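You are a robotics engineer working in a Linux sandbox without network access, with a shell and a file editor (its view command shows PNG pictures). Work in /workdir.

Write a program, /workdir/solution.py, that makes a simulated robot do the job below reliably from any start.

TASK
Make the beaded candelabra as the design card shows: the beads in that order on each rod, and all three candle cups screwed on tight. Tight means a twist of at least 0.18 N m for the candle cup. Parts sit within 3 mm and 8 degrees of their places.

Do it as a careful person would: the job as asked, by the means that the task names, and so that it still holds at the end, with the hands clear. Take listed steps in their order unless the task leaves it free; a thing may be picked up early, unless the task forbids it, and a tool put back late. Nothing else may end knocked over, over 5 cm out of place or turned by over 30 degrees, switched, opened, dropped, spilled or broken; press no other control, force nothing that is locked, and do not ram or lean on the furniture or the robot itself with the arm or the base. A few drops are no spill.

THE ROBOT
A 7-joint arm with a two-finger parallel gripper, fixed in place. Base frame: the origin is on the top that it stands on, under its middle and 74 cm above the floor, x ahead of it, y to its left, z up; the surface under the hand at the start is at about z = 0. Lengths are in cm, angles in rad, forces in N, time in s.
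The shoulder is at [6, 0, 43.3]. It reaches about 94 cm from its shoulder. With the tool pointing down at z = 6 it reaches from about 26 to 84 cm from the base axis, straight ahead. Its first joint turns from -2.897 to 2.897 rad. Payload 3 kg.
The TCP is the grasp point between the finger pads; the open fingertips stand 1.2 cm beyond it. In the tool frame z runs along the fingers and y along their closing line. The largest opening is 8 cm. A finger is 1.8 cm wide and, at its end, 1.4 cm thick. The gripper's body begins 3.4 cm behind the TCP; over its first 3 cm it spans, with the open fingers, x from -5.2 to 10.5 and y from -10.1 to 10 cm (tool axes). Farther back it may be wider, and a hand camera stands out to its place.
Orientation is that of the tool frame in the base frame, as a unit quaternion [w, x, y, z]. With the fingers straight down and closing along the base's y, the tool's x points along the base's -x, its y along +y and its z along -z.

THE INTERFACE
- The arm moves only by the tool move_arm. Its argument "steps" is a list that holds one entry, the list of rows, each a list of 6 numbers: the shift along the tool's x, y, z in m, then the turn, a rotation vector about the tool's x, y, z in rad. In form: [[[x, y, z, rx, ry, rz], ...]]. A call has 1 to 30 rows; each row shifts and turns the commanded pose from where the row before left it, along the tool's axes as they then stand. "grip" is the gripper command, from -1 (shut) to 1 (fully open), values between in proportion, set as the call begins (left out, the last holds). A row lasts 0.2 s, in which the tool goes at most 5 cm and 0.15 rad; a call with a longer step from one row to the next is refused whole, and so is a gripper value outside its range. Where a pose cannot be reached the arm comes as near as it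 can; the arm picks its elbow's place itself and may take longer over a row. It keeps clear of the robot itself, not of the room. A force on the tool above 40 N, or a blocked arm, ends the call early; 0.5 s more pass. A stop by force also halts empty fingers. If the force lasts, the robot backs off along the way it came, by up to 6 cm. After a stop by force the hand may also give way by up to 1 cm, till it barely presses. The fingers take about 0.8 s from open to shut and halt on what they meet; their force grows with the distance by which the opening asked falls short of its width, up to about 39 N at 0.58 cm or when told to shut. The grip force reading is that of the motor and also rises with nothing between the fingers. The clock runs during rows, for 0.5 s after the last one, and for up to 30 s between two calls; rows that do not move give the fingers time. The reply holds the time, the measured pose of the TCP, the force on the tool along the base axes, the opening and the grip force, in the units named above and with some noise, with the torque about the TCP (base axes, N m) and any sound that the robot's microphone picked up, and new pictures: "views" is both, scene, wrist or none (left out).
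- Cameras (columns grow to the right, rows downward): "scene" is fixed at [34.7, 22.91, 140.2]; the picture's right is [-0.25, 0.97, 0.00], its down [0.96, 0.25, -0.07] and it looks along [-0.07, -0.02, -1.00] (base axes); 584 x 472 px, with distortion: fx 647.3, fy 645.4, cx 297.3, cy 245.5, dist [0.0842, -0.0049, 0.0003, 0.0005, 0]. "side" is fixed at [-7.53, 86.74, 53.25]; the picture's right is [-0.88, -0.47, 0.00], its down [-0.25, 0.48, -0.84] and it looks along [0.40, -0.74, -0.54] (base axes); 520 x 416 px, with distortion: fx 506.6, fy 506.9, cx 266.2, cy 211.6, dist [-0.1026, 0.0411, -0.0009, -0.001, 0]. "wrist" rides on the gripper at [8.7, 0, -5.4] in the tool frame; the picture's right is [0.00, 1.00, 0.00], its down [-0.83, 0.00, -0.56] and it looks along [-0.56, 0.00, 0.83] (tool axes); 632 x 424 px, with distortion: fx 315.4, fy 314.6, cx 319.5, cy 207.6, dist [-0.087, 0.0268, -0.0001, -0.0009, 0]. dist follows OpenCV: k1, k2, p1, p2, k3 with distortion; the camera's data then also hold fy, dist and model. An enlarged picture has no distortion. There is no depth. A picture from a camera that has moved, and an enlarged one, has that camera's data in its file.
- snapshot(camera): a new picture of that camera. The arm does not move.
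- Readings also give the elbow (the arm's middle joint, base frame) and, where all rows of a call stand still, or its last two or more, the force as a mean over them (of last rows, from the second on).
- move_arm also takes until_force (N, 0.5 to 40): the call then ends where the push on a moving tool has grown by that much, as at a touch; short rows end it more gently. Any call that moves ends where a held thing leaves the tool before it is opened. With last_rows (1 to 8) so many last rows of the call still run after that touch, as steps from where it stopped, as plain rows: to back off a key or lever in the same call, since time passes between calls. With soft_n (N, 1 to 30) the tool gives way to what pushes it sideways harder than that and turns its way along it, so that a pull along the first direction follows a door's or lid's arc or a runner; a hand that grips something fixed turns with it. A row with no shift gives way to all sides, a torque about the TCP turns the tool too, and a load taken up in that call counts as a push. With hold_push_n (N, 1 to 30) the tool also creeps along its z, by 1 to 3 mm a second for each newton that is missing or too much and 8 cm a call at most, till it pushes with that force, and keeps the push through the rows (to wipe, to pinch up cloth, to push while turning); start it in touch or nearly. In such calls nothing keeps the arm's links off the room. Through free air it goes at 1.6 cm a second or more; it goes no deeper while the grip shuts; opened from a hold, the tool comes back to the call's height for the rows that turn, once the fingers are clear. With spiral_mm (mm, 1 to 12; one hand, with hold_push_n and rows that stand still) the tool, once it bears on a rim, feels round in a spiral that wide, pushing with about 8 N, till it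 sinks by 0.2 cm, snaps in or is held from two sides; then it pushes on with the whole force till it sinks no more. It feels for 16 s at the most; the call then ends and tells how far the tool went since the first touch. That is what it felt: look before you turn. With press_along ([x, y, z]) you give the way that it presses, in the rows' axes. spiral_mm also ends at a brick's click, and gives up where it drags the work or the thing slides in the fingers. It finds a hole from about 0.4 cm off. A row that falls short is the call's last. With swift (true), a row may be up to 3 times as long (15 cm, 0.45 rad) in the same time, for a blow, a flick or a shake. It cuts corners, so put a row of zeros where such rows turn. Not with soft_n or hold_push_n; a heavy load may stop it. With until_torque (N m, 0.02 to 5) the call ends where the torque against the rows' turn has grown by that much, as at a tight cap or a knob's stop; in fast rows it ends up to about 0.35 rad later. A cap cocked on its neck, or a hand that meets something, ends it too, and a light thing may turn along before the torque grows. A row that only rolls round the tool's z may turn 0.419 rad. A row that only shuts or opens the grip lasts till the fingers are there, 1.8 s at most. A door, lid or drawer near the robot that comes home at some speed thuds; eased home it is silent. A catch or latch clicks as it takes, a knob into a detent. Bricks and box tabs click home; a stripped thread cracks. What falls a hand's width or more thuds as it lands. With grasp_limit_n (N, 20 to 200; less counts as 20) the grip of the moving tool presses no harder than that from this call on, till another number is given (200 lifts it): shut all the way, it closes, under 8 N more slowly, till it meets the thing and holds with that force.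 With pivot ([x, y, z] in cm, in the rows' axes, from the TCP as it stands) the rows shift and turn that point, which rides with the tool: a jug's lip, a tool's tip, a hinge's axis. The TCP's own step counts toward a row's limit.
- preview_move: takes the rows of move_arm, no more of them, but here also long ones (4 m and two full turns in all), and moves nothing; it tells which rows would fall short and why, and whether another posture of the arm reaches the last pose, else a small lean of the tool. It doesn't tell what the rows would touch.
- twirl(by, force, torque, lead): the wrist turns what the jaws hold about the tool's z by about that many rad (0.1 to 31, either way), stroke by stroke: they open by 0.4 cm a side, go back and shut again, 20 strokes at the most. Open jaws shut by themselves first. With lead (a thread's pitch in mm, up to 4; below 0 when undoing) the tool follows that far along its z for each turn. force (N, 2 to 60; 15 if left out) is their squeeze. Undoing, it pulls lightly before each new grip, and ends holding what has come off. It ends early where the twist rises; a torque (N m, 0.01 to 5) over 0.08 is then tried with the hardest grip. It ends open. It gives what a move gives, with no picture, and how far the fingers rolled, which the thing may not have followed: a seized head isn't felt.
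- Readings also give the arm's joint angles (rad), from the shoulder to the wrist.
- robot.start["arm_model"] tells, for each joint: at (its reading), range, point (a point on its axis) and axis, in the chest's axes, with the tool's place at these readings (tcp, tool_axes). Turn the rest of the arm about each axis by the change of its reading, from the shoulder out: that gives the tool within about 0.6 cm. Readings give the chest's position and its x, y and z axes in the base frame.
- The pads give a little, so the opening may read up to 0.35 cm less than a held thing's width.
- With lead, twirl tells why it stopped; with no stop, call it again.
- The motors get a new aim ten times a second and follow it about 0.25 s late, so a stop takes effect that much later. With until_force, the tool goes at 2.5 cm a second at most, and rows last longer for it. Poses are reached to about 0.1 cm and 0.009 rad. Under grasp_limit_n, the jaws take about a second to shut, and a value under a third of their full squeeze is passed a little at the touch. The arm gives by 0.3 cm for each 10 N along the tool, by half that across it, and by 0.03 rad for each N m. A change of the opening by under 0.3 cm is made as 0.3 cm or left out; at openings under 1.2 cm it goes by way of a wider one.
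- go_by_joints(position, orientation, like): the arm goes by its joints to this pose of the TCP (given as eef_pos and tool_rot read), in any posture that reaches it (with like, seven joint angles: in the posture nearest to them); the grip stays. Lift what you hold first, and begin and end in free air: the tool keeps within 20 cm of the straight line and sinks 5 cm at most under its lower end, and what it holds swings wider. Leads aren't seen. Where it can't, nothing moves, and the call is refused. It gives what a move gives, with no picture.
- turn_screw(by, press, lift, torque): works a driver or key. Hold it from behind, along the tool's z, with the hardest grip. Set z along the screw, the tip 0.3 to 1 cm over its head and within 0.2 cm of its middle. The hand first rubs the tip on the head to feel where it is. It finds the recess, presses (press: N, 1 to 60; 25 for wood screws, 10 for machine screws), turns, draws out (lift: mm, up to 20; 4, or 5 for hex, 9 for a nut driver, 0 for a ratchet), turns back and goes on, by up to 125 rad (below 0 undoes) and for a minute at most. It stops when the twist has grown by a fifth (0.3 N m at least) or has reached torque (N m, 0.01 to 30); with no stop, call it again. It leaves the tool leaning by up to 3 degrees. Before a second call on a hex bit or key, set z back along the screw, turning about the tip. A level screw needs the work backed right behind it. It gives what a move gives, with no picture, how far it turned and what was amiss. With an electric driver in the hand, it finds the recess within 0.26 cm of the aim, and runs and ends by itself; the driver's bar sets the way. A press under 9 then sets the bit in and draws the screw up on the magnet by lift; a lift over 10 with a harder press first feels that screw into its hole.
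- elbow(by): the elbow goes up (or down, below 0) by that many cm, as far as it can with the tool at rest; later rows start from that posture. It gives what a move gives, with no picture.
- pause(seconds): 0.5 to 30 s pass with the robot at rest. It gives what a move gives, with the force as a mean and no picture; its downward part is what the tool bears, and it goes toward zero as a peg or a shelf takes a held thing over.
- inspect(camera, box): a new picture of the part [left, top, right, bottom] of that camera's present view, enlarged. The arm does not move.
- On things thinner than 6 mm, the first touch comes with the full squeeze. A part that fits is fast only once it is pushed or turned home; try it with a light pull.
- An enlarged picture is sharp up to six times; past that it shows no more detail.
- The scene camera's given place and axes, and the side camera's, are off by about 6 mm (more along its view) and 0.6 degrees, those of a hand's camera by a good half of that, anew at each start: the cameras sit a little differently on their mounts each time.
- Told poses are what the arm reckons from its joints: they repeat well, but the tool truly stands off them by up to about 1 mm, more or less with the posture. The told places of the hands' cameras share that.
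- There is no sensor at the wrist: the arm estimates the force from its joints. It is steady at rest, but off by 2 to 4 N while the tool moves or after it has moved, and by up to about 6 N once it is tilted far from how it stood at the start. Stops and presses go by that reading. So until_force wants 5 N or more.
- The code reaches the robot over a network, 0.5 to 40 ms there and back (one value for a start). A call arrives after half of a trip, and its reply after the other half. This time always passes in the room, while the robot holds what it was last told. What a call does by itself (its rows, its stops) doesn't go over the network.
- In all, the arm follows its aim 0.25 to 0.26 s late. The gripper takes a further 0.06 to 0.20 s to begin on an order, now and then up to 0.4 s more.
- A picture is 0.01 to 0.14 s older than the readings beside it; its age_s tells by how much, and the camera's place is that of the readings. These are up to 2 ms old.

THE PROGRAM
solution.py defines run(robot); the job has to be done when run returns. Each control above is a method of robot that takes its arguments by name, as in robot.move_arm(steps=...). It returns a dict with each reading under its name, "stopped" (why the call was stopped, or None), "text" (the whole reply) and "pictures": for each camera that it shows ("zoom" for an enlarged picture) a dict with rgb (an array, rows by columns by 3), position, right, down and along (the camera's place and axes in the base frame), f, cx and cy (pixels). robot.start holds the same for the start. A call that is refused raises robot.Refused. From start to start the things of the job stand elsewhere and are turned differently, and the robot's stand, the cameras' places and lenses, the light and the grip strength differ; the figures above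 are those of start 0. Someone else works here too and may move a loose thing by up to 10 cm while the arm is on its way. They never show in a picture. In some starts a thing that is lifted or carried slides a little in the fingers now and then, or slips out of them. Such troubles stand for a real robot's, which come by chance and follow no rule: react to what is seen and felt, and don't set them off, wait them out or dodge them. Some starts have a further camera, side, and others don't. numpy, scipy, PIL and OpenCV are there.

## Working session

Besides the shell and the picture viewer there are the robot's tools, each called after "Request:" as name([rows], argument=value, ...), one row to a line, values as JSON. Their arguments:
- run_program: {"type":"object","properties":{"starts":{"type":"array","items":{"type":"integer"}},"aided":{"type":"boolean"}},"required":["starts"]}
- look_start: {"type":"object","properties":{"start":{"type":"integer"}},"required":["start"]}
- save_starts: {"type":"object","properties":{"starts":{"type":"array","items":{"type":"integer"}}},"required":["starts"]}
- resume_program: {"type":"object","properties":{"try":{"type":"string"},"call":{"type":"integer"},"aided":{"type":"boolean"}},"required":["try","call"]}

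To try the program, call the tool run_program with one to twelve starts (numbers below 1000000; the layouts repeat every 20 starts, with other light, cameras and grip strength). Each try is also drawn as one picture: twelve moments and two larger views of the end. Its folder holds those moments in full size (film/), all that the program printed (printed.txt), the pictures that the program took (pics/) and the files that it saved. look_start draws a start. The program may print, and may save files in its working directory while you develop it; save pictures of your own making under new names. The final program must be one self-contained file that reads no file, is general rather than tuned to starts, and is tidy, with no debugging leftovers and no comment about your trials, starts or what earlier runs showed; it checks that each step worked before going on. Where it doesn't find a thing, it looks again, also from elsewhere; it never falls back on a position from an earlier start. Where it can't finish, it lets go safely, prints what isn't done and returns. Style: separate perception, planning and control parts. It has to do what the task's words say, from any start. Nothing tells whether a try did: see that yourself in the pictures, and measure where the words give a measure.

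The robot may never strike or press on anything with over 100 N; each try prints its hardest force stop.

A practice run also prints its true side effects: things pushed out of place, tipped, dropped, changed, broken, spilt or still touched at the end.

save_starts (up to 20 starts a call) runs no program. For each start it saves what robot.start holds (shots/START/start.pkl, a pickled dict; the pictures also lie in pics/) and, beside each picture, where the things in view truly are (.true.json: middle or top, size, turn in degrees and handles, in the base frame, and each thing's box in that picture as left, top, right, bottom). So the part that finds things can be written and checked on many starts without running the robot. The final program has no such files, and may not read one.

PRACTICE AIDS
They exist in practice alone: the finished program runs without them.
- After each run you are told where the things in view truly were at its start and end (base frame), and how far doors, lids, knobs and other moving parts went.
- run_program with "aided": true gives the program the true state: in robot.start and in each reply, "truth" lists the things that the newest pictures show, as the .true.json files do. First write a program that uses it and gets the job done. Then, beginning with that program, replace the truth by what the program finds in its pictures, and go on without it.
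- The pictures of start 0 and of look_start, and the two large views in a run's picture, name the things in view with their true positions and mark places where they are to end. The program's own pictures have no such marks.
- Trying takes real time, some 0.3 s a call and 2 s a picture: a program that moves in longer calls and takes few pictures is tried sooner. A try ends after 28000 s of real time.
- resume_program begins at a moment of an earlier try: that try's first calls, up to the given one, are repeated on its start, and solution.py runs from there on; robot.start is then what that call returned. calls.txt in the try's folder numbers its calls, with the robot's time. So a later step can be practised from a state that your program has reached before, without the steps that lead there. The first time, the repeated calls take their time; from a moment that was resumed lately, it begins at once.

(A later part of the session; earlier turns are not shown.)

```bash
cd /workdir; ls; wc -l src/*.py; cat dev/build.sh; cat dev/debug.py
```

```text
__pycache__
dev
pics
runs
shots
solution.py
src
start0
tmp
    96 src/00_head.py
   131 src/10_facts.py
    82 src/20_views.py
   269 src/25_survey.py
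   193 src/30_fit.py
    94 src/40_arm_model.py
   114 src/45_world.py
   423 src/50_plans.py
   180 src/60_arm.py
   520 src/70_job.py
  2102 total
#!/bin/bash
# build.sh [extra files...]: debug build; "final" gives the plain program
cd /workdir; cat src/*.py > solution.py
if [ "$1" != final ]; then cat dev/debug.py "$@" >> solution.py; fi
python3 -m py_compile solution.py && wc -l solution.py


# ---- development only ----
import pickle, time, functools, traceback
np.set_printoptions(precision=2, suppress=True, linewidth=200)
DBG = dict(n=0, calls=0, job=None)
def say(*a):
    j = DBG['job']; print('[%d %.0fs]' % (DBG['calls'], j.arm.reading['clock']), *a)
def wrap(owner, name, after=None, before=None):
    f = owner[name] if isinstance(owner, dict) else getattr(owner, name)
    def g(*a, **k):
        pre = before(*a, **k) if before else None
        t = time.process_time(); r = f(*a, **k); DBG['dt'] = time.process_time() - t; DBG['pre'] = pre
        if after: after(r, *a, **k)
        return r
    if isinstance(owner, dict): owner[name] = g
    else: setattr(owner, name, g)
G = globals()
def keep(tag, **d):
    DBG['n'] += 1; name = 'd%03d_%s.pkl' % (DBG['n'], tag); pickle.dump(d, open(name, 'wb')); return name[:4]
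def pack(e):
    v = e.view; return dict(origin=v.origin, axes=v.axes, focal=v.focal, centre=v.centre, png=cv2.imencode('.jpg', v.rgb, [1, 97, cv2.IMWRITE_JPEG_SAMPLING_FACTOR, 0x111111])[1])
def _fit(r, kind, ev, guess, axes, span, likely=None):
    j = DBG['job']
    n = keep('fit', kind=kind, views=[pack(e) for e in ev], guess=guess, axes=axes, span=span, cast=j.camera.palette.cast, centre=r.centre, axis=r.axis, sightings=r.sightings, pose=(j.arm.pose.position, j.arm.pose.axes), held=j.arm.holding, gap=j.arm.reading['finger_gap'], score=r.score)
    say(n, 'fit', kind, 'n%d' % len(ev), 'c', r.centre, 'd', r.centre - guess, 'ax', r.axis, 'sc %.2f' % r.score, '%.1fs' % DBG['dt'])
wrap(G, 'fit_part', _fit)
def _rod(r, e, rod, span):
    n = keep('rod', views=[pack(e)], tip=rod.tip.copy(), beads=rod.beads, design=rod.design, span=span, found=r[0][1])
    say(n, 'rod', triangulate([r[0]], rod.tip[2], 1.), 'sc %.2f' % r[1], 'free', triangulate([DBG.get('ls', r[0]), r[0]], None, 1.) if span < .5 else ''); DBG['ls'] = r[0]
wrap(G, 'fit_rod', _rod)
def _plan(name):
    def h(r, world, *a, **k):
        if DBG.get('quiet'): return
        if r is None: say(name, 'NONE', '%.1fs' % DBG['dt']); return
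        A = r.pose.axes
        say(name, r.pose.position, 'yaw %.0f pitch %.0f roll %.0f' % tuple(np.degrees([np.arctan2(-A[0, 1], A[1, 1]), np.arcsin(A[2, 0]), np.arcsin(A[2, 1])])), 'cost %.1f' % r.cost, 'q', r.joints.round(1), '%.1fs' % DBG['dt'])
    wrap(G, name, h)
for _n in ('plan_grasp', 'plan_threading', 'plan_set_down', 'plan_look', 'plan_turning', 'plan_slide'): _plan(_n)
def _hold(r, j):
    say('hold', j.hold.centre, j.hold.axis, 'was', DBG['pre'].centre, DBG['pre'].axis, 'gap', j.arm.reading['finger_gap'])
wrap(Job, 'examine_hold', _hold, lambda j: j.hold)
def _creep(r, arm, goal, way, halts):
    say('creep', r, 'left', arm.pose.position - goal.position, 'of %.2f' % halts[-1], 'F', arm.reading['ft_force'], 'tilt %.3f' % turn_between(arm.pose.axes, goal.axes))
wrap(Arm, 'creep', _creep)
wrap(Job, 'turn_cup', lambda r, j, rod, g, m: say('stroke %.1f' % rod.turned, 'free' if r else 'STOPPED', g.height, g.force, rod.stiff_strokes, rod.tight, m.position, j.arm.joints.round(1), 'F', DBG.get('F')))
wrap(Arm, 'screw', lambda r, arm, *a, **k: DBG.update(F=(arm.reading['ft_force'], arm.reading['moment'][2], arm.reading['gripper_force'], (arm.reading['stopped'] or '')[17:35])))
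wrap(Arm, 'twist_after', lambda r, arm, a: DBG.setdefault('tw', []).append(r))
wrap(Arm, 'wring', lambda r, arm, a, t, idle: (say('WRING %.2f' % (r - idle), 'idle %.2f' % idle, np.array(DBG['tw']) - idle), DBG['tw'].clear()))
wrap(Arm, 'idle_twist', lambda r, arm: (say('IDLE %.2f' % r, np.array(DBG['tw'])), DBG['tw'].clear()))
wrap(G, 'grasp_cost', lambda r, *a: DBG.update(quiet=0), lambda *a: DBG.update(quiet=1))
wrap(Job, 'slide', lambda r, j, p, w: say('SLID', r, 'worth %.1f' % w, DBG.pop('from'), '->', p.centre), lambda j, p, w: DBG.update({'from': p.centre.copy()}))
wrap(Job, 'fetch', before=lambda j, rod: say('==== fetch', rod.top_part.kind, rod.name))
wrap(G, 'onward_costs', lambda r, *a: (DBG.update(quiet=0), say('onward', r.round(1))), lambda *a: DBG.update(quiet=1))
def _int(r, j, pics):
    say('base', r.base.centre, '%.1f' % np.degrees(r.base.yaw), 'sc %.2f' % r.base.score, 'mount', j.camera.mount, ' '.join('%s(%.0f,%.0f)%.2f' % (p.kind, *p.centre[:2], p.score) for p in r.parts), '%.1fs' % DBG['dt'])
wrap(Job, 'interpret', _int, lambda j, pics: keep('survey', pics=[dict(p) for p in pics]))
class Spy:
    def __init__(s, r): s.r = r; s.start = r.start; s.Refused = r.Refused
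    def __getattr__(s, n):
        def f(**k):
            try: r = getattr(s.r, n)(**k)
            except s.r.Refused as e:
                DBG['calls'] += 1; say('REFUSED', n, str(e)[:200]); raise
            DBG['calls'] += 1
            odd = [t for t in r['text'].split('\n') if not t.startswith(('clock', 'eef_pos', 'tool_rot', 'ft_force', 'moment', 'finger_gap', 'gripper_force', 'joint', 'elbow', 'chest', 'mean force', 'every row', 'fingers rolled', 'strokes', 'stops so far', 'hardest press'))]
            if n not in ('snapshot', 'inspect', 'twirl') and odd and 'changed by as much' not in odd[0] and 'torque grew' not in odd[0]: say('!!', n, r.get('eef_pos'), r.get('ft_force'), r.get('finger_gap'), [o[:230] for o in odd])
            return r
        return f
wrap(Job, '__init__', lambda r, j, robot: DBG.update(job=j))
_print = print
def print(*a):
    if a[0] == 'Setback:':
        _print('[%d %.0fs]' % (DBG['calls'], DBG['job'].arm.reading['clock']), end=' ')
        if not isinstance(a[1], Setback): _print(traceback.format_exc())
    _print(*a)
_run = run
def run(robot):
    try: _run(Spy(robot))
    except Exception: print(traceback.format_exc())
    print(' ' * 2000 + 'END')
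```

```bash
cd /workdir; cat src/70_job.py
```

```text
ALL_AXES = spread_directions(500)
SURE_SPOT, SURE_PART, SURE_STACKED, SURE_ROD = 0.45, 0.8, 1.0, 0.2      # least scores at which a thing counts as seen
PROBES = 0.13 * np.array([[0, 0, 0], [1, 0, 0], [-1, 0, 0], [0, 1, 0], [0, -1, 0]])     # where to feel for a hole
SLIDE_ABOVE = {"gold": 9, "purple": 9, "blue": 40, "teal": 40, "green": 40}     # grasp costs; flat beads slide best
STIFF_TORQUE, LEAST_TORQUE, AIMED_TORQUE = 0.2, 0.3, 0.37       # in N m; 0.18 counts as tight
MOST_SETBACKS, MOST_STROKES = 24, 50


class Job:
    def __init__(self, robot):
        self.arm = Arm(robot)
        self.camera = Camera(self.arm)
        self.world = self.hold = self.plan = None
        self.rods = [Rod(name, design, np.array([0, 0, tip]))
                     for name, design, tip in zip(("first outer", "middle", "second outer"), DESIGN, ROD_TIPS)]
        self.trouble = []       # places where a part was not found or not got
        self.refused = []       # plans that have failed; without joint angles where the pose itself was at fault
        self.unchecked = None   # a rod that may have got a part which has not been seen on it

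    # ---------------------------------------------------------------- the order of work

    def work(self):
        """Beads first, then cups; the outer rods before the middle one, which is taller."""
        rods = [self.rods[i] for i in (0, 2, 1)]
        for _ in range(MOST_SETBACKS):
            try:
                self.let_go()
                self.survey()
                if self.unchecked:
                    self.count_top_part(self.unchecked)
                    self.unchecked = None
                for rod in rods:
                    while rod.beads < len(rod.design):
                        self.add_part(rod)
                for rod in rods:
                    if not rod.has_cup:
                        self.add_part(rod)
                    if not rod.tight:
                        self.tighten(rod)
                return
            except (Setback, ValueError) as setback:
                print("Setback:", setback)
                self.give_up_plan()

    def left_to_do(self):
        for rod in self.rods:
            if rod.beads < len(rod.design):
                yield f"the {rod.name} rod lacks the beads {', '.join(rod.design[rod.beads:])}"
            if not rod.tight:
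                yield f"the cup of the {rod.name} rod is not {'tight' if rod.has_cup else 'on'}"

    def let_go(self):
        """Puts down what is held and lifts the empty hand clear."""
        for _ in range(3):
            if self.arm.holding and self.hold:
                try:
                    self.set_down()
                except (Setback, ValueError) as setback:
                    print("Setback:", setback)
                    self.give_up_plan()
        if self.arm.shut:
            self.arm.open(self.arm.reading["finger_gap"] + 1)
        self.hold = None
        self.rise(ROD_TIPS[1] + 7)
        self.arm.move(self.arm.aim.raised_to(30))

    # ---------------------------------------------------------------- getting about

    def check_hold(self):
        if self.hold and not self.arm.holding:
            kind, self.hold = self.hold.kind, None
            raise Setback(f"the {kind} part has left the fingers")

    def go(self, pose):
        """A straight move through free air, which feels its way where it is low."""
        low = min(pose.position[2], self.arm.aim.position[2]) < self.world.transit_height - 0.5
        arrived = self.arm.move(pose, 2.0, **({"until_force": BUMP_N} if low else {}))
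        self.check_hold()
        if not arrived:
            raise Setback("the hand was stopped on its way: " + self.arm.reading["stopped"])

    def lift(self, height=0.0):
        """Goes straight up to the height of transit, feeling its way at first."""
        self.go(self.arm.aim.moved(2.5 * UP))
        self.arm.move(self.arm.aim.raised_to(max(height, self.world.transit_height)))
        self.check_hold()

    def rise(self, height):
        """Goes up to a height, and outward where the wrist is so near the shoulder that the joints may not turn."""
        arm = self.arm
        for _ in range(5):
            if arm.aim.position[2] < height - 0.5:
                arm.move(arm.aim.raised_to(height))
            risen = arm.aim.position[2] > height - 0.5
            if not risen or shoulder_room(arm.joints[None])[0] < 1.5:
                arm.move(step_outward(self.world, arm.aim), until_force=BUMP_N)
            if risen:
                return

    def travel(self, pose, joints):
        """Lifts the hand and takes it by the joints to a place above a pose. Tells whether it got there."""
        arm, height = self.arm, self.world.transit_height
        for _ in range(4):
            self.rise(height)
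            self.check_hold()
            transit = plan_transit(self.world, arm.aim, arm.joints, pose, joints)
            if transit is None:
                break
            first, last, stops = transit
            height = first.position[2]
            if arm.aim.position[2] > height - 0.5:
                return arm.swing(last, stops)
        return False

    def come_to(self, plan, pose):
        """Brings the hand to a pose from which a plan's pose is in reach. Tells whether it could."""
        arm, ready = self.arm, False
        if np.linalg.norm((pose.position - arm.aim.position)[:2]) < 10 and turn_between(pose.axes, arm.aim.axes) < 0.45:
            share, (shift, spin) = np.linspace(0, 1, 8)[1:, None], arm.aim.way_to(pose)
            rooms = path_clearance(self.world, arm.aim.position + share * shift, arm.aim.axes @ turn(share * spin))
            ready = rooms.min() > 0.3 and arm.can_reach(pose, plan.pose)
        ready = ready or self.travel(pose, plan.joints) and arm.can_reach(pose, plan.pose)
        self.check_hold()
        if ready:
            self.go(pose)
        return ready

    def approach(self, planner, station):
        """Plans and goes to the plan's station; plans anew where the arm cannot follow. Returns the pose planned."""
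        for _ in range(8):
            self.plan = planner(self.arm.joints, self.refused)
            if self.plan is None:
                break
            if self.come_to(self.plan, station(self.plan.pose)):
                return self.plan.pose
            self.refused.append(self.plan)
        return None

    def give_up_plan(self):
        """Makes the planner shun the pose that it chose last."""
        if self.plan:
            self.refused.append(Plan(self.plan.pose))

    def look_at(self, point, radius, kind):
        """An enlarged picture from where the hand is or, if the place is out of its view, from above."""
        if self.camera.box(point, radius) is None:
            self.approach(partial(plan_look, self.world, point), lambda pose: pose)
        return self.camera.zoom(point, radius, kind)

    # ---------------------------------------------------------------- finding things

    def survey(self):
        """Looks over the whole table and makes a new model of it."""
        self.arm.open(8)
        pictures = []
        for pose in survey_poses():
            joints = min(inverse_kinematics(pose), key=lambda q: abs(q[2]) + abs(q[4]))
            if self.world and not pictures and not self.travel(pose, joints):
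                continue
            if self.arm.swing(pose, [joints]):
                pictures.append(self.camera.picture())
        if len(pictures) < 10:
            raise Setback("the arm could not look over the table")
        self.world = self.interpret(pictures)

    def interpret(self, pictures):
        camera = self.camera
        camera.palette = Palette([p["rgb"] for p in pictures])
        camera.mount, points = calibrate(pictures, camera.palette)
        survey = Survey([View(p, camera.mount) for p in pictures], camera.palette)
        felts = find_slabs(survey, FELT_SIZE, MAT_TOP, 2)
        base, = find_slabs(survey, BASE_SIZE, BASE_TOP, 1, felts)
        if self.world and base.along @ self.world.base.along < 0:
            base.yaw += np.pi
        for rod, place in zip(self.rods, ROD_PLACES):
            rod.tip[:2] = base.centre + place * base.along
        card = find_card(points)
        parts = self.likely_parts(find_parts(survey, base, felts, card))
        mats = [replace(felt, size=MAT_SIZE) for felt in felts]
        return World(base, mats, card, map_clutter(survey, [base, *felts], parts, card), parts, self.rods)

    def troubles_at(self, part):
        return sum(np.linalg.norm((part.centre - place)[:2]) < 1.5 for place in self.trouble)

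    def likely_parts(self, spots):
        """The clear spots, and as many doubtful ones as it takes to make up the numbers."""
        wanted = [kind for rod in self.rods for kind in rod.design[rod.beads:] + ("cup",) * (not rod.has_cup)]
        parts = []
        for spot in spots:
            lacking = sum(p.kind == spot.kind for p in parts) < wanted.count(spot.kind)
            if spot.score > SURE_SPOT or lacking and not self.troubles_at(spot):
                parts.append(spot)
        return parts

    def examine(self, part, evidence):
        """Takes one more close picture of a part and finds its pose on the last two."""
        axes = ALL_AXES[:None if part.kind == "cup" else 250]
        for span in (0.4,) if evidence else (0.9, 2.0):
            latest = self.look_at(part.centre, SHAPES[part.kind].widest + span + 0.5, part.kind)
            fit = fit_part(part.kind, evidence[-1:] + [latest], part.centre, axes, span)
            if fit.score > SURE_PART:
                break
        else:
            raise Setback(f"the {part.kind} part is not where it was")
        evidence.append(latest)
        part.centre, part.axis = fit.centre, fit.axis if part.kind == "cup" else fit.axis * np.sign(fit.axis[2])
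        upright = angle_between(part.axis, UP) < 0.12
        if upright:
            part.axis = UP
        (low, high), seen = self.world.resting_heights(part), part.centre[2]
        if seen < high + 0.35:
            height = (low if seen < (low + high) / 2 else high) if upright else np.clip(seen, low, high)
            part.centre = triangulate(fit.sightings, height)

    def examine_hold(self):
        """Finds how the held part sits now."""
        hold, pose = self.hold, self.arm.pose
        centre, axis = pose.to_base(hold.centre), pose.axes @ hold.axis
        for span in (0.6, 1.6):
            evidence = [self.camera.zoom(centre, SHAPES[hold.kind].widest + span + 0.3, hold.kind)]
            self.check_hold()
            fit = fit_part(hold.kind, evidence, centre, ALL_AXES[angle_between(ALL_AXES, axis) < 1.6], span, axis)
            if fit.score > SURE_PART:
                self.hold = Hold.of(hold.kind, self.arm.pose, fit.centre_near(centre), fit.axis)
                return
        raise Setback(f"the {hold.kind} part cannot be made out between the fingers")

    def find_tip(self, rod, axes):
        """A rod's tip as sighted from two sides, or None if it does not stand out from there."""
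        sightings = []
        for view, span in zip(ROD_VIEWS, (0.7, 0.35)):
            if sightings:
                self.go(Pose(rod.tip - axes @ view, axes))
            sighting, score = fit_rod(self.camera.zoom(rod.tip - 0.6 * UP, span + 1.1), rod, span)
            if score < SURE_ROD:
                return None
            sightings.append(sighting)
            tip = triangulate(sightings, rod.tip[2], 1.0)
            rod.tip[:2] = tip[:2]
        return tip

    # ---------------------------------------------------------------- taking and leaving

    def fetch(self, rod):
        """Ends holding the rod's next part so that it can go on the rod."""
        kind = rod.top_part.kind
        parts = [p for p in self.world.parts if p.kind == kind]
        if not parts:
            raise Setback(f"no {kind} part is to be seen")
        part = min(parts, key=lambda p: 30 * self.troubles_at(p) + 60 * (p.score < SURE_SPOT)
                   + self.world.base.outside(p.centre[:2]))
        onward = onward_costs(self.world, rod, self.arm.joints, self.refused)
        for last_chance in (False, False, False, False, True):
            try:
                self.pick(part, onward)
            except Setback:
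                self.trouble.append(part.centre)
                raise
            self.examine_hold()
            if self.hold.threadable:
                plan = plan_threading(self.world, rod, self.hold, self.arm.joints, self.refused)
                if plan and (last_chance or plan.cost < onward.min() + 6):
                    return
            part = self.set_down()
        raise Setback(f"the {kind} part cannot be held so that it goes on the {rod.name} rod")

    def glance(self, part, onward):
        """Looks at a part from the height of transit. Returns the pictures taken."""
        world, evidence = self.world, []
        self.arm.open(grasp_opening(part.kind))
        self.approach(partial(plan_glance, world, part, onward), lambda pose: pose.drawn_back_to(world.transit_height))
        self.examine(part, evidence)
        return evidence

    def close_in(self, part, onward, evidence):
        """Looks at a part from close by and ends just above the grasp that it returns, if there is one."""
        def planner(now, refused):
            return plan_grasp(self.world, part, onward, now, refused, self.arm.aim)

        self.arm.open(grasp_opening(part.kind))
        for _ in range(4):
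            if not self.approach(planner, lambda pose: pose.moved(4.5 * UP)):
                break
            self.examine(part, evidence)
            plan = planner(self.arm.joints, self.refused)
            if plan and turn_between(plan.pose.axes, self.arm.aim.axes) < 0.2:
                return plan.pose
        return None

    def grip(self, part, grasp):
        """Sinks to a grasp and shuts the fingers. Tells whether they came up with the part."""
        arm, closing = self.arm, grasp.axes[:, 1]
        way = unit(UP - closing * closing[2])
        if not arm.creep(grasp, way, (3.2, 1.1, 0.0)):
            arm.move(arm.aim.moved(0.1 * way))
        hold = Hold.of(part.kind, arm.pose, part.centre, part.axis)
        if np.linalg.norm(arm.pose.position - grasp.position) < 0.5 and hold.centre[2] < FINGER_REACH - 0.12:
            arm.close()
            hold.centre[1] = 0
            arm.move(arm.aim.moved(1.5 * way), 0.5)
            if arm.holding:
                self.hold = hold
                self.world.parts.remove(part)
                self.lift()
                return True
            arm.open(grasp_opening(part.kind))
        self.give_up_plan()
        arm.move(arm.aim.moved(4 * way))
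        return False

    def slide(self, part, worth):
        """Draws a bead under the fingertips to a better place, if that costs less than it is worth."""
        arm, world = self.arm, self.world.without(part)
        goals = slide_goals(world, part, arm.joints)

        def planner(now, refused):
            plan = plan_slide(world, part, goals, now, refused)
            return plan if plan and plan.cost < worth else None

        touch = self.approach(planner, lambda pose: pose.moved(4 * UP))
        if touch is None:
            return False
        self.refused.append(Plan(touch, shift=self.plan.shift))
        arm.open(0)
        arm.creep(touch, UP, (1.5, 0.0))
        start = arm.pose.position
        arm.draw(self.plan.shift)
        place = part.centre + 0.83 * (arm.pose.position - start)       # the bead lags behind the fingers
        part.centre, part.axis = np.append(place[:2], world.floor(place) + SHAPES[part.kind].below), UP
        arm.move(arm.aim.moved(UP), 0.5)
        self.lift()
        return True

    def pick(self, part, onward):
        """Takes a part up. A bead that is hard to grip where it lies is first slid to a better place."""
        misses = slides = 0
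        while misses < 3:
            evidence = self.glance(part, onward)
            plan = plan_grasp(self.world, part, onward, self.arm.joints, self.refused)
            cost = plan.cost if plan and misses < 2 else np.inf
            if cost > SLIDE_ABOVE.get(part.kind, np.inf) and slides < 2 and self.slide(part, cost - 2):
                slides += 1
                continue
            grasp = self.close_in(part, onward, evidence)
            if grasp and self.grip(part, grasp):
                return
            misses += 1 if plan else 3
        raise Setback(f"the fingers do not get hold of the {part.kind} part")

    def set_down(self):
        """Puts the held part on a free spot and returns it as a loose part."""
        arm, hold = self.arm, self.hold
        place = self.approach(partial(plan_set_down, self.world, hold, arm.aim.position),
                              lambda pose: pose.moved(3 * UP))
        if place is None:
            raise Setback(f"there is no way to put the {hold.kind} part down")
        arm.creep(place, UP, (1.1, 0.0))
        self.check_hold()
        centre = arm.pose.to_base(hold.centre)
        part = Part(hold.kind, np.append(centre[:2], self.world.floor(centre) + SHAPES[hold.kind].below))
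        self.release(hold.kind)
        self.world.parts.append(part)
        return part

    def release(self, kind, height=0.0):
        self.arm.open(grasp_opening(kind) + 0.3)
        self.hold = None
        self.lift(height)

    # ---------------------------------------------------------------- at the rods

    def line_up(self, rod):
        """Measures the rod and the held part. Returns the pose with the hole on the tip, and the depth to go."""
        for _ in range(4):
            end = self.approach(partial(plan_threading, self.world, rod, self.hold),
                                lambda pose: Pose(rod.tip - pose.axes @ ROD_VIEWS[0], pose.axes))
            if end is None:
                raise Setback(f"there is no way to reach the {rod.name} rod")
            depth, tip = rod.tip[2] - end.to_base(self.hold.mouth)[2], self.find_tip(rod, end.axes)
            if tip is None:
                self.give_up_plan()
                continue
            self.examine_hold()
            if not self.hold.threadable:
                raise Setback(f"the {self.hold.kind} part has turned in the fingers")
            if angle_between(end.axes @ self.hold.axis, UP) < 0.12:
                axes = turn_onto(end.axes @ self.hold.axis, UP) @ end.axes
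                return Pose(tip - axes @ self.hold.mouth, axes), depth
        raise Setback(f"the {self.hold.kind} part cannot be lined up with the {rod.name} rod")

    def put_on_rod(self, rod):
        """Lowers the held part till the rod is so deep in its hole that it stays on."""
        arm, enough = self.arm, 0.3 if self.hold.kind == "cup" else 0.5
        for _ in range(3):
            onto, depth = self.line_up(rod)
            for probe in PROBES @ onto.axes.T * [1, 1, 0]:
                self.go(onto.moved(probe + 2.5 * UP))
                arm.creep(onto.moved(probe), UP, (1.5, 0.5, -depth))
                self.check_hold()
                if onto.position[2] - arm.pose.position[2] > enough:
                    return
            self.go(arm.aim.moved(4 * UP))
            self.give_up_plan()
        raise Setback(f"the {self.hold.kind} part does not go on the {rod.name} rod")

    def see_top_part(self, rod):
        """The rod's next bead, or its cup, if it is seen upright in its place."""
        part = rod.top_part
        fit = fit_part(part.kind, [self.look_at(part.centre, SHAPES[part.kind].widest + 0.8, part.kind)],
                       part.centre, UP[None], 0.5)
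        if fit.score > SURE_STACKED and abs(fit.centre[2] - part.centre[2]) < 0.7:
            return Part(part.kind, triangulate(fit.sightings, part.centre[2]), fit.score, fit.axis)
        return None

    def count_top_part(self, rod):
        part = self.see_top_part(rod)
        if part and part.kind == "cup":
            rod.has_cup = True
        elif part:
            rod.beads += 1
        return bool(part)

    def add_part(self, rod):
        """Threads the rod's next bead or, after the last, starts its cup on the thread."""
        kind = rod.top_part.kind
        self.fetch(rod)
        self.unchecked = rod
        self.put_on_rod(rod)
        if kind == "cup":
            self.hold, self.unchecked, rod.has_cup = None, None, True
            rod.turned += self.arm.screw(HALF_STROKE, FAST_TURN / 2)
        self.release(kind, rod.tip[2] + 6)
        if kind != "cup" and not self.count_top_part(rod):
            raise Setback(f"the {kind} bead is not to be seen on the {rod.name} rod")
        self.unchecked = None
        self.refused = [plan for plan in self.refused if plan.joints is not None][-6:]

    # ---------------------------------------------------------------- screwing the cups on

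    def reach_cup(self, rod):
        """Lowers the open fingers round the rod's cup. Returns the grip and the pose about which they turn."""
        arm = self.arm
        for grip in [grip for grip in rod.grips for _ in range(4)]:
            arm.open(grip.opening + 0.3)
            pose = self.approach(partial(plan_turning, self.world, rod, grip), lambda pose: pose.moved(4.5 * UP))
            if pose is None:
                continue
            cup = self.see_top_part(rod)
            if cup is None:
                rod.has_cup, self.unchecked = False, rod
                raise Setback(f"the cup is not to be seen on the {rod.name} rod")
            rod.tip[:2] = cup.centre[:2]
            middle = Pose(cup.centre + grip.height * UP, pose.axes)
            if arm.can_reach(middle, *self.stroke(middle)) and arm.creep(middle, UP, (3.0, 0.0)):
                return grip, arm.aim
            self.refused.append(self.plan)
            self.lift()
        raise Setback(f"there is no room to turn the {rod.name} cup")

    @staticmethod
    def stroke(middle):
        return middle.spun(-HALF_STROKE), middle.spun(HALF_STROKE)

    def turn_cup(self, rod, grip, middle):
        """One stroke. With more than a light grip it measures the twist. Tells whether no force stopped it."""
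        arm, (first, last) = self.arm, self.stroke(middle)
        arm.move(first, angle=FAST_TURN, until_force=BUMP_N)
        measured = grip.force > LIGHT_GRIP_N
        idle = most = arm.idle_twist() if measured else 0.0
        start, pull = arm.aim, -arm.pose.position
        free = arm.close(grip.force)
        pull += arm.pose.position
        if not arm.holding:
            raise Setback(f"the {rod.name} cup is not between the fingers")
        if free and measured:
            most = arm.wring(turn_between(start.axes, last.axes), AIMED_TORQUE, idle)
        elif free:
            arm.screw(turn_between(start.axes, last.axes))
        free = not arm.reading["stopped"]
        rod.turned += turn_between(start.axes, arm.aim.axes)
        pull += arm.pose.position
        arm.open(grip.opening)
        if free:
            middle.position[:2] += 0.6 * (pull - arm.pose.position)[:2]     # the cup draws the hand onto its axis
        if most - idle > STIFF_TORQUE:
            twist = most - max(idle, arm.idle_twist())      # the idle reading wanders
            rod.stiff_strokes += twist > STIFF_TORQUE
            rod.tight = twist > LEAST_TORQUE or rod.stiff_strokes > 6       # a weak grip slips short of the aim
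        return free

    def tighten(self, rod):
        arm, middle = self.arm, None
        for _ in range(MOST_STROKES):
            if middle is None:
                (grip, middle), posture, stops = self.reach_cup(rod), arm.joints, 0
            before = rod.grips
            stops += not self.turn_cup(rod, grip, middle)
            if rod.tight:
                self.lift(rod.tip[2] + 7)
                return
            if stops > 1:
                self.refused.append(self.plan)
            drifted = np.abs(arm.joints - posture)[:6].max() > 0.6
            if rod.grips != before:
                grip = rod.grips[0] if rod.grips[0].height == grip.height else None
            if grip is None or stops > 1 or drifted or not arm.can_reach(*self.stroke(middle)):
                self.go(arm.aim.moved(3.5 * UP))
                middle = None
        raise Setback(f"the {rod.name} cup does not get tight")


def run(robot):
    job = Job(robot)
    job.work()
    try:
        job.let_go()
    except Setback as setback:
        print("Setback:", setback)
    undone = list(job.left_to_do())
    print("Not done: " + "; ".join(undone) if undone else "The candelabra is complete.")
```

```bash
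cd /workdir; cat src/60_arm.py; cat src/45_world.py
```

```text
# ======================================================================================
# Control
# ======================================================================================

STILL = [0.0] * 6
FAST_TURN = 0.145       # rad a row
TOUCH_N, SLIDE_N, BUMP_N, STRAIN_N = 6, 7, 9, 17


class Setback(Exception):
    """A step did not work. The job goes on after a fresh look at the table."""


class Arm:
    """The robot's controls in terms of poses. Rows start from the commanded pose, kept in `aim`."""

    def __init__(self, robot):
        self.robot, self.reading = robot, robot.start
        self.aim, self.shut = self.pose, False

    @property
    def pose(self):
        turned = Rotation.from_quat(np.roll(self.reading["tool_rot"], -1))
        return Pose(np.array(self.reading["eef_pos"], float), turned.as_matrix())

    @property
    def joints(self):
        return np.array(self.reading["joint angles"], float)

    @property
    def holding(self):
        return self.shut and self.reading["finger_gap"] > 0.5

    def run(self, rows, **options):
        try:
            self.reading = self.robot.move_arm(steps=[rows], **options)
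        except self.robot.Refused as refusal:
            raise Setback(f"a move was refused: {refusal}") from refusal
        return not self.reading["stopped"]

    @staticmethod
    def rows(start, goal, step, angle=0.1):
        shift, spin = start.way_to(goal)
        count = int(max(1, np.ceil(np.linalg.norm(shift) / step), np.ceil(np.linalg.norm(spin) / angle)))
        return [[*map(float, shift @ start.axes @ turn(spin * i / count) / count / 100), *map(float, spin / count)]
                for i in range(count)]

    def can_reach(self, *poses):
        """Whether straight moves lead through these poses."""
        rows = [row for a, b in zip((self.aim, *poses), poses) for row in self.rows(a, b, 20)]
        return len(rows) <= 30 and "would fall short" not in self.robot.preview_move(steps=[rows])

    def move(self, goal, step=3.0, angle=0.1, **options):
        """Goes straight to a pose, by `step` cm and `angle` rad a row. Tells whether it got there."""
        start, rows = self.aim, self.rows(self.aim, goal, step, angle)
        arrived = all(self.run(rows[i:i + 30], **options) for i in range(0, len(rows), 30))
        if not arrived:
            goal = start.nearest_on_way(goal, self.pose) if "row's line" in self.reading["stopped"] else self.pose
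        self.take_aim(goal)
        return arrived

    def take_aim(self, expected):
        pose = self.pose
        near = np.linalg.norm(pose.position - expected.position) < 0.35
        self.aim = expected if near and turn_between(pose.axes, expected.axes) < 0.03 else pose

    def creep(self, goal, way, halts):
        """Comes up to a pose from the side `way`, taking out the arm's own error at each halt."""
        correction = np.zeros(3)
        for distance in halts:
            wanted = goal.moved(distance * way)
            if not self.move(wanted.moved(correction), 0.5 if distance > 1.0 else 0.2, until_force=TOUCH_N):
                return False
            correction = self.aim.position - self.pose.position
        return True

    def swing(self, goal, stops):
        """Goes to a pose by turning the joints evenly from stop to stop. Tells whether the arm took that way."""
        path = joint_path([self.joints, *stops], SWING_STEP)
        poses = [*map(Pose, *forward_kinematics(path)[:2])][:-1] + [goal]
        for pose, like in zip(poses, path):
            try:
                self.reading = self.robot.go_by_joints(
                    position=pose.position.tolist(), like=like.tolist(),
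                    orientation=np.roll(Rotation.from_matrix(pose.axes).as_quat(), 1).tolist())
            except self.robot.Refused:
                return False
            self.take_aim(pose)
            if self.reading["stopped"]:
                raise Setback("the arm was stopped on its way: " + self.reading["stopped"])
        return True

    def draw(self, shift):
        """Presses the fingertips on what they touch and keeps that push through a level shift."""
        goal = self.aim.moved(shift)
        self.run([STILL] * 4 + self.rows(self.aim, goal, 0.26), hold_push_n=SLIDE_N, until_force=3 * SLIDE_N,
                 press_along=(-UP @ goal.axes).tolist())
        self.aim = self.pose

    def settle(self):
        self.run([STILL])

    def work_fingers(self, command, **options):
        """Gives the gripper a command. Tells whether it ran its course."""
        done = self.run([STILL], grip=command, **options)
        if not done:
            self.aim = self.pose
        return done

    def open(self, opening):
        self.shut = False
        any(self.work_fingers(float(min(opening / 4 - 1, 1))) for _ in range(3))

    def close(self, force=LIGHT_GRIP_N):
        self.shut = True
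        return self.work_fingers(-1, grasp_limit_n=force)

    def screw(self, angle, rate=FAST_TURN, **options):
        """Turns along the thread. Returns how far it got."""
        start = self.aim
        goal = start.spun(angle).moved(-angle * THREAD_PITCH / (2 * np.pi) * UP)
        self.move(goal, angle=rate, until_force=STRAIN_N, **options)
        return turn_between(start.axes, self.aim.axes)

    def twist_after(self, angle):
        """Turns a short step along the thread and reads the twist."""
        self.screw(angle)
        return self.reading["moment"][2]

    def idle_twist(self):
        """What the twist reads while the hand turns with nothing in its fingers."""
        return np.mean([self.twist_after(0.03) for _ in range(5)])

    def wring(self, angle, torque, idle):
        """Turns in short steps till the twist is that much over its idle reading. Returns the most it read."""
        twists, most = [idle] * 4, idle
        for _ in range(int(angle / 0.07)):
            twists.append(self.twist_after(0.07))
            if self.reading["stopped"]:
                break
            most = max(most, np.mean(twists[-4:]))
            if most > idle + torque:
                break
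        return most


class Camera:
    """The hand camera, with its colours and its mount as learnt from the first pictures."""

    def __init__(self, arm):
        self.arm, self.palette, self.mount = arm, None, np.zeros(6)
        self.last = self.last_pose = None

    def picture(self):
        self.arm.settle()
        self.last, self.last_pose = self.arm.robot.snapshot(camera="wrist")["pictures"]["wrist"], self.arm.pose
        return self.last

    def box(self, point, radius):
        """The part of the present view that shows a ball, or None if it is out of view."""
        view, point = View(self.last, self.mount), self.last_pose.to_base(self.arm.pose.to_tool(point))
        if view.depth(point) < 0.6 * np.linalg.norm(point - view.origin):
            return None
        pixel, half = view.project(point), max(radius * view.focal[0] / view.depth(point), 35)
        size, halves = np.array(view.rgb.shape[1::-1]) - 1, np.array([1.5, 1]) * half
        if np.any(pixel < 0.6 * half) or np.any(pixel > size - 0.6 * half):
            return None
        corner = np.clip(pixel - halves, 0, np.maximum(size - 2 * halves, 0))
        return [*corner.tolist(), *np.minimum(corner + 2 * halves, size).tolist()]

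    def zoom(self, point, radius, kind=None):
        """An enlarged picture of a place, made ready for fitting."""
        self.arm.settle()
        box = self.box(point, radius)
        if box is None:
            raise Setback("the place to look at is out of view")
        view = View(self.arm.robot.inspect(camera="wrist", box=box)["pictures"]["zoom"], self.mount)
        return Evidence(view, point, self.palette.classes(view.rgb)[kind] if kind else None)


def prism_distance(sideways, above):
    """The distance to an upright prism, from those to its wall and to its top."""
    return np.where((sideways > 0) & (above > 0), np.hypot(sideways, above), np.maximum(sideways, above))


class World:
    """All that stands on the table, and how far points in space are from it."""
    FAR = 4.0       # greater distances are not told apart

    def __init__(self, base, mats, card, clutter, parts, rods):
        self.base, self.mats, self.card, self.parts, self.rods = base, mats, card, parts, rods
        self.slack = 0.0        # how far the hand may enter the clutter's hull, which is wider than the clutter
        free = [(clutter <= z).astype(np.uint8) for z in range(32)]
        beside = [np.minimum(cv2.distanceTransform(f, cv2.DIST_L2, 5) * CELL, self.FAR) for f in free]
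        self.clutter = np.array(
            [np.min([np.hypot(beside[z - k], max(k - 1, 0)) for k in range(min(z, 4) + 1)], 0)
             - np.clip(clutter - z - 0.5, 0, cv2.distanceTransform(1 - free[z], cv2.DIST_L2, 5) * CELL)
             for z in range(32)], np.float32)

    def with_slack(self, slack):
        world = copy(self)
        world.slack = slack
        return world

    def without(self, part):
        world = copy(self)
        world.parts = [other for other in self.parts if other is not part]
        return world

    def floor(self, xy, margin=0.0):
        """The height of the table, a mat or the base under points."""
        return np.max([slab.top * (slab.outside(xy[..., :2]) < margin) for slab in (self.base, *self.mats)], 0)

    def resting_heights(self, part):
        """The least and the greatest height at which a part's middle lies if it rests on what is under it."""
        phase = np.linspace(0, 2 * np.pi, 32)[:, None, None]
        first, second = across(part.axis)
        radii, heights = SHAPES[part.kind].profile.T[..., None]
        skin = (radii * (np.cos(phase) * first + np.sin(phase) * second) + heights * part.axis).reshape(-1, 3)
        return [np.max(self.floor(part.centre + skin, margin) - skin[:, 2]) for margin in (-0.25, 0.25)]

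    def pillars(self, without):
        """The rods with their loads, the loose parts and the arm's column as (place, radius, top)."""
        yield SHOULDER[:2], COLUMN_RADIUS, 52.0
        cup, leeway = SHAPES["cup"], min(self.slack / 3, 0.7)
        for rod in self.rods:
            if rod is not without:
                seat = rod.seat(rod.beads)[2]
                wide = [count for count in range(1, rod.beads + 1) if SHAPES[rod.design[count - 1]].widest > 1.25]
                if wide:
                    yield rod.tip[:2], 1.6 - leeway, rod.seat(wide[-1])[2]
                if rod.beads:
                    yield rod.tip[:2], 1.25 - leeway, seat
                if rod.has_cup:
                    yield rod.tip[:2], cup.widest, seat + 1.3
                    yield rod.tip[:2], cup.radius, seat + cup.below + cup.above
                yield rod.tip[:2], 0.75 - leeway / 2, rod.tip[2]
        for part in self.parts:
            if part is not without:
                shape = SHAPES[part.kind]
                yield part.centre[:2], shape.widest, part.centre[2] + shape.above + 0.2

    def distance(self, points, without=None):
        """The distance of points from all but the table, the mats and one rod or part."""
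        flat = points.reshape(-1, 3)
        x, y, z = np.array(flat.T, np.float32, order="C")
        index = (z, (x - GRID_ORIGIN[0]) / CELL + 0.5, (y - GRID_ORIGIN[1]) / CELL + 0.5)
        nearest = self.clutter.ravel()[np.ravel_multi_index([i.astype(int) for i in index], self.clutter.shape, "clip")]
        nearest += self.slack
        for slab in (self.base, STAND):
            near = np.flatnonzero(z < slab.top + self.FAR)
            nearest[near] = np.minimum(nearest[near], prism_distance(slab.outside(flat[near, :2]), z[near] - slab.top))
        if self.card:
            nearest = np.minimum(nearest, self.card.distance(flat))
        low, high = (np.array([extreme(x), extreme(y), extreme(z)]) for extreme in (np.min, np.max))
        for place, radius, top in self.pillars(without):
            reach = radius + self.FAR
            if low[2] < top + self.FAR and np.all((place > low[:2] - reach) & (place < high[:2] + reach)):
                square = (x - float(place[0])) ** 2 + (y - float(place[1])) ** 2
                near = np.flatnonzero((square < reach ** 2) & (z < top + self.FAR))
                nearest[near] = np.minimum(nearest[near], prism_distance(np.sqrt(square[near]) - radius, z[near] - top))
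        return nearest.reshape(points.shape[:-1])

    def above_floor(self, points, margin):
        """The height of points over what lies under them, as far as it is small."""
        heights = points[..., 2].copy()
        low = heights < BASE_TOP + 2.5
        heights[low] -= self.floor(points[low], margin)
        return heights

    def body_room(self, positions, axes):
        """For poses of the hand: the room round its body."""
        points = positions[:, None] + BODY_POINTS @ np.swapaxes(axes, 1, 2)
        return np.minimum(self.distance(points), self.above_floor(points, 0.5)).min(1)

    def finger_room(self, positions, axes, opening, target=None):
        """For poses of the hand: the room round its fingers, under them, and under them if a mat lay nearer."""
        points = positions[:, None] + finger_points(round(opening, 1)) @ np.swapaxes(axes, 1, 2)
        return self.distance(points, target).min(1), *(self.above_floor(points, m).min(1) for m in (0.0, 0.3))

    def link_room(self, joints):
        """For rows of joint angles: the room round the forearm and the wrist."""
        positions, axes, elbows, wrists, sides = forward_kinematics(joints)
        centres = np.stack([(elbows + wrists) / 2, (elbows + 3 * wrists) / 4 + 6 * sides, wrists + 7 * sides, wrists,
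                            positions - HAND_LENGTH * axes[..., 2]], 1)
        points = (centres[:, :, None] + LINK_RADIUS * spread_directions(30)[8:]).reshape(len(joints), -1, 3)
        return np.minimum(self.distance(points), points[..., 2] - MAT_TOP).min(1)

    @property
    def transit_height(self):
        """The height of the TCP at which the hand and its load pass over the candelabra."""
        return ROD_TIPS[1] + 4 + 2.5 * self.rods[1].has_cup
```

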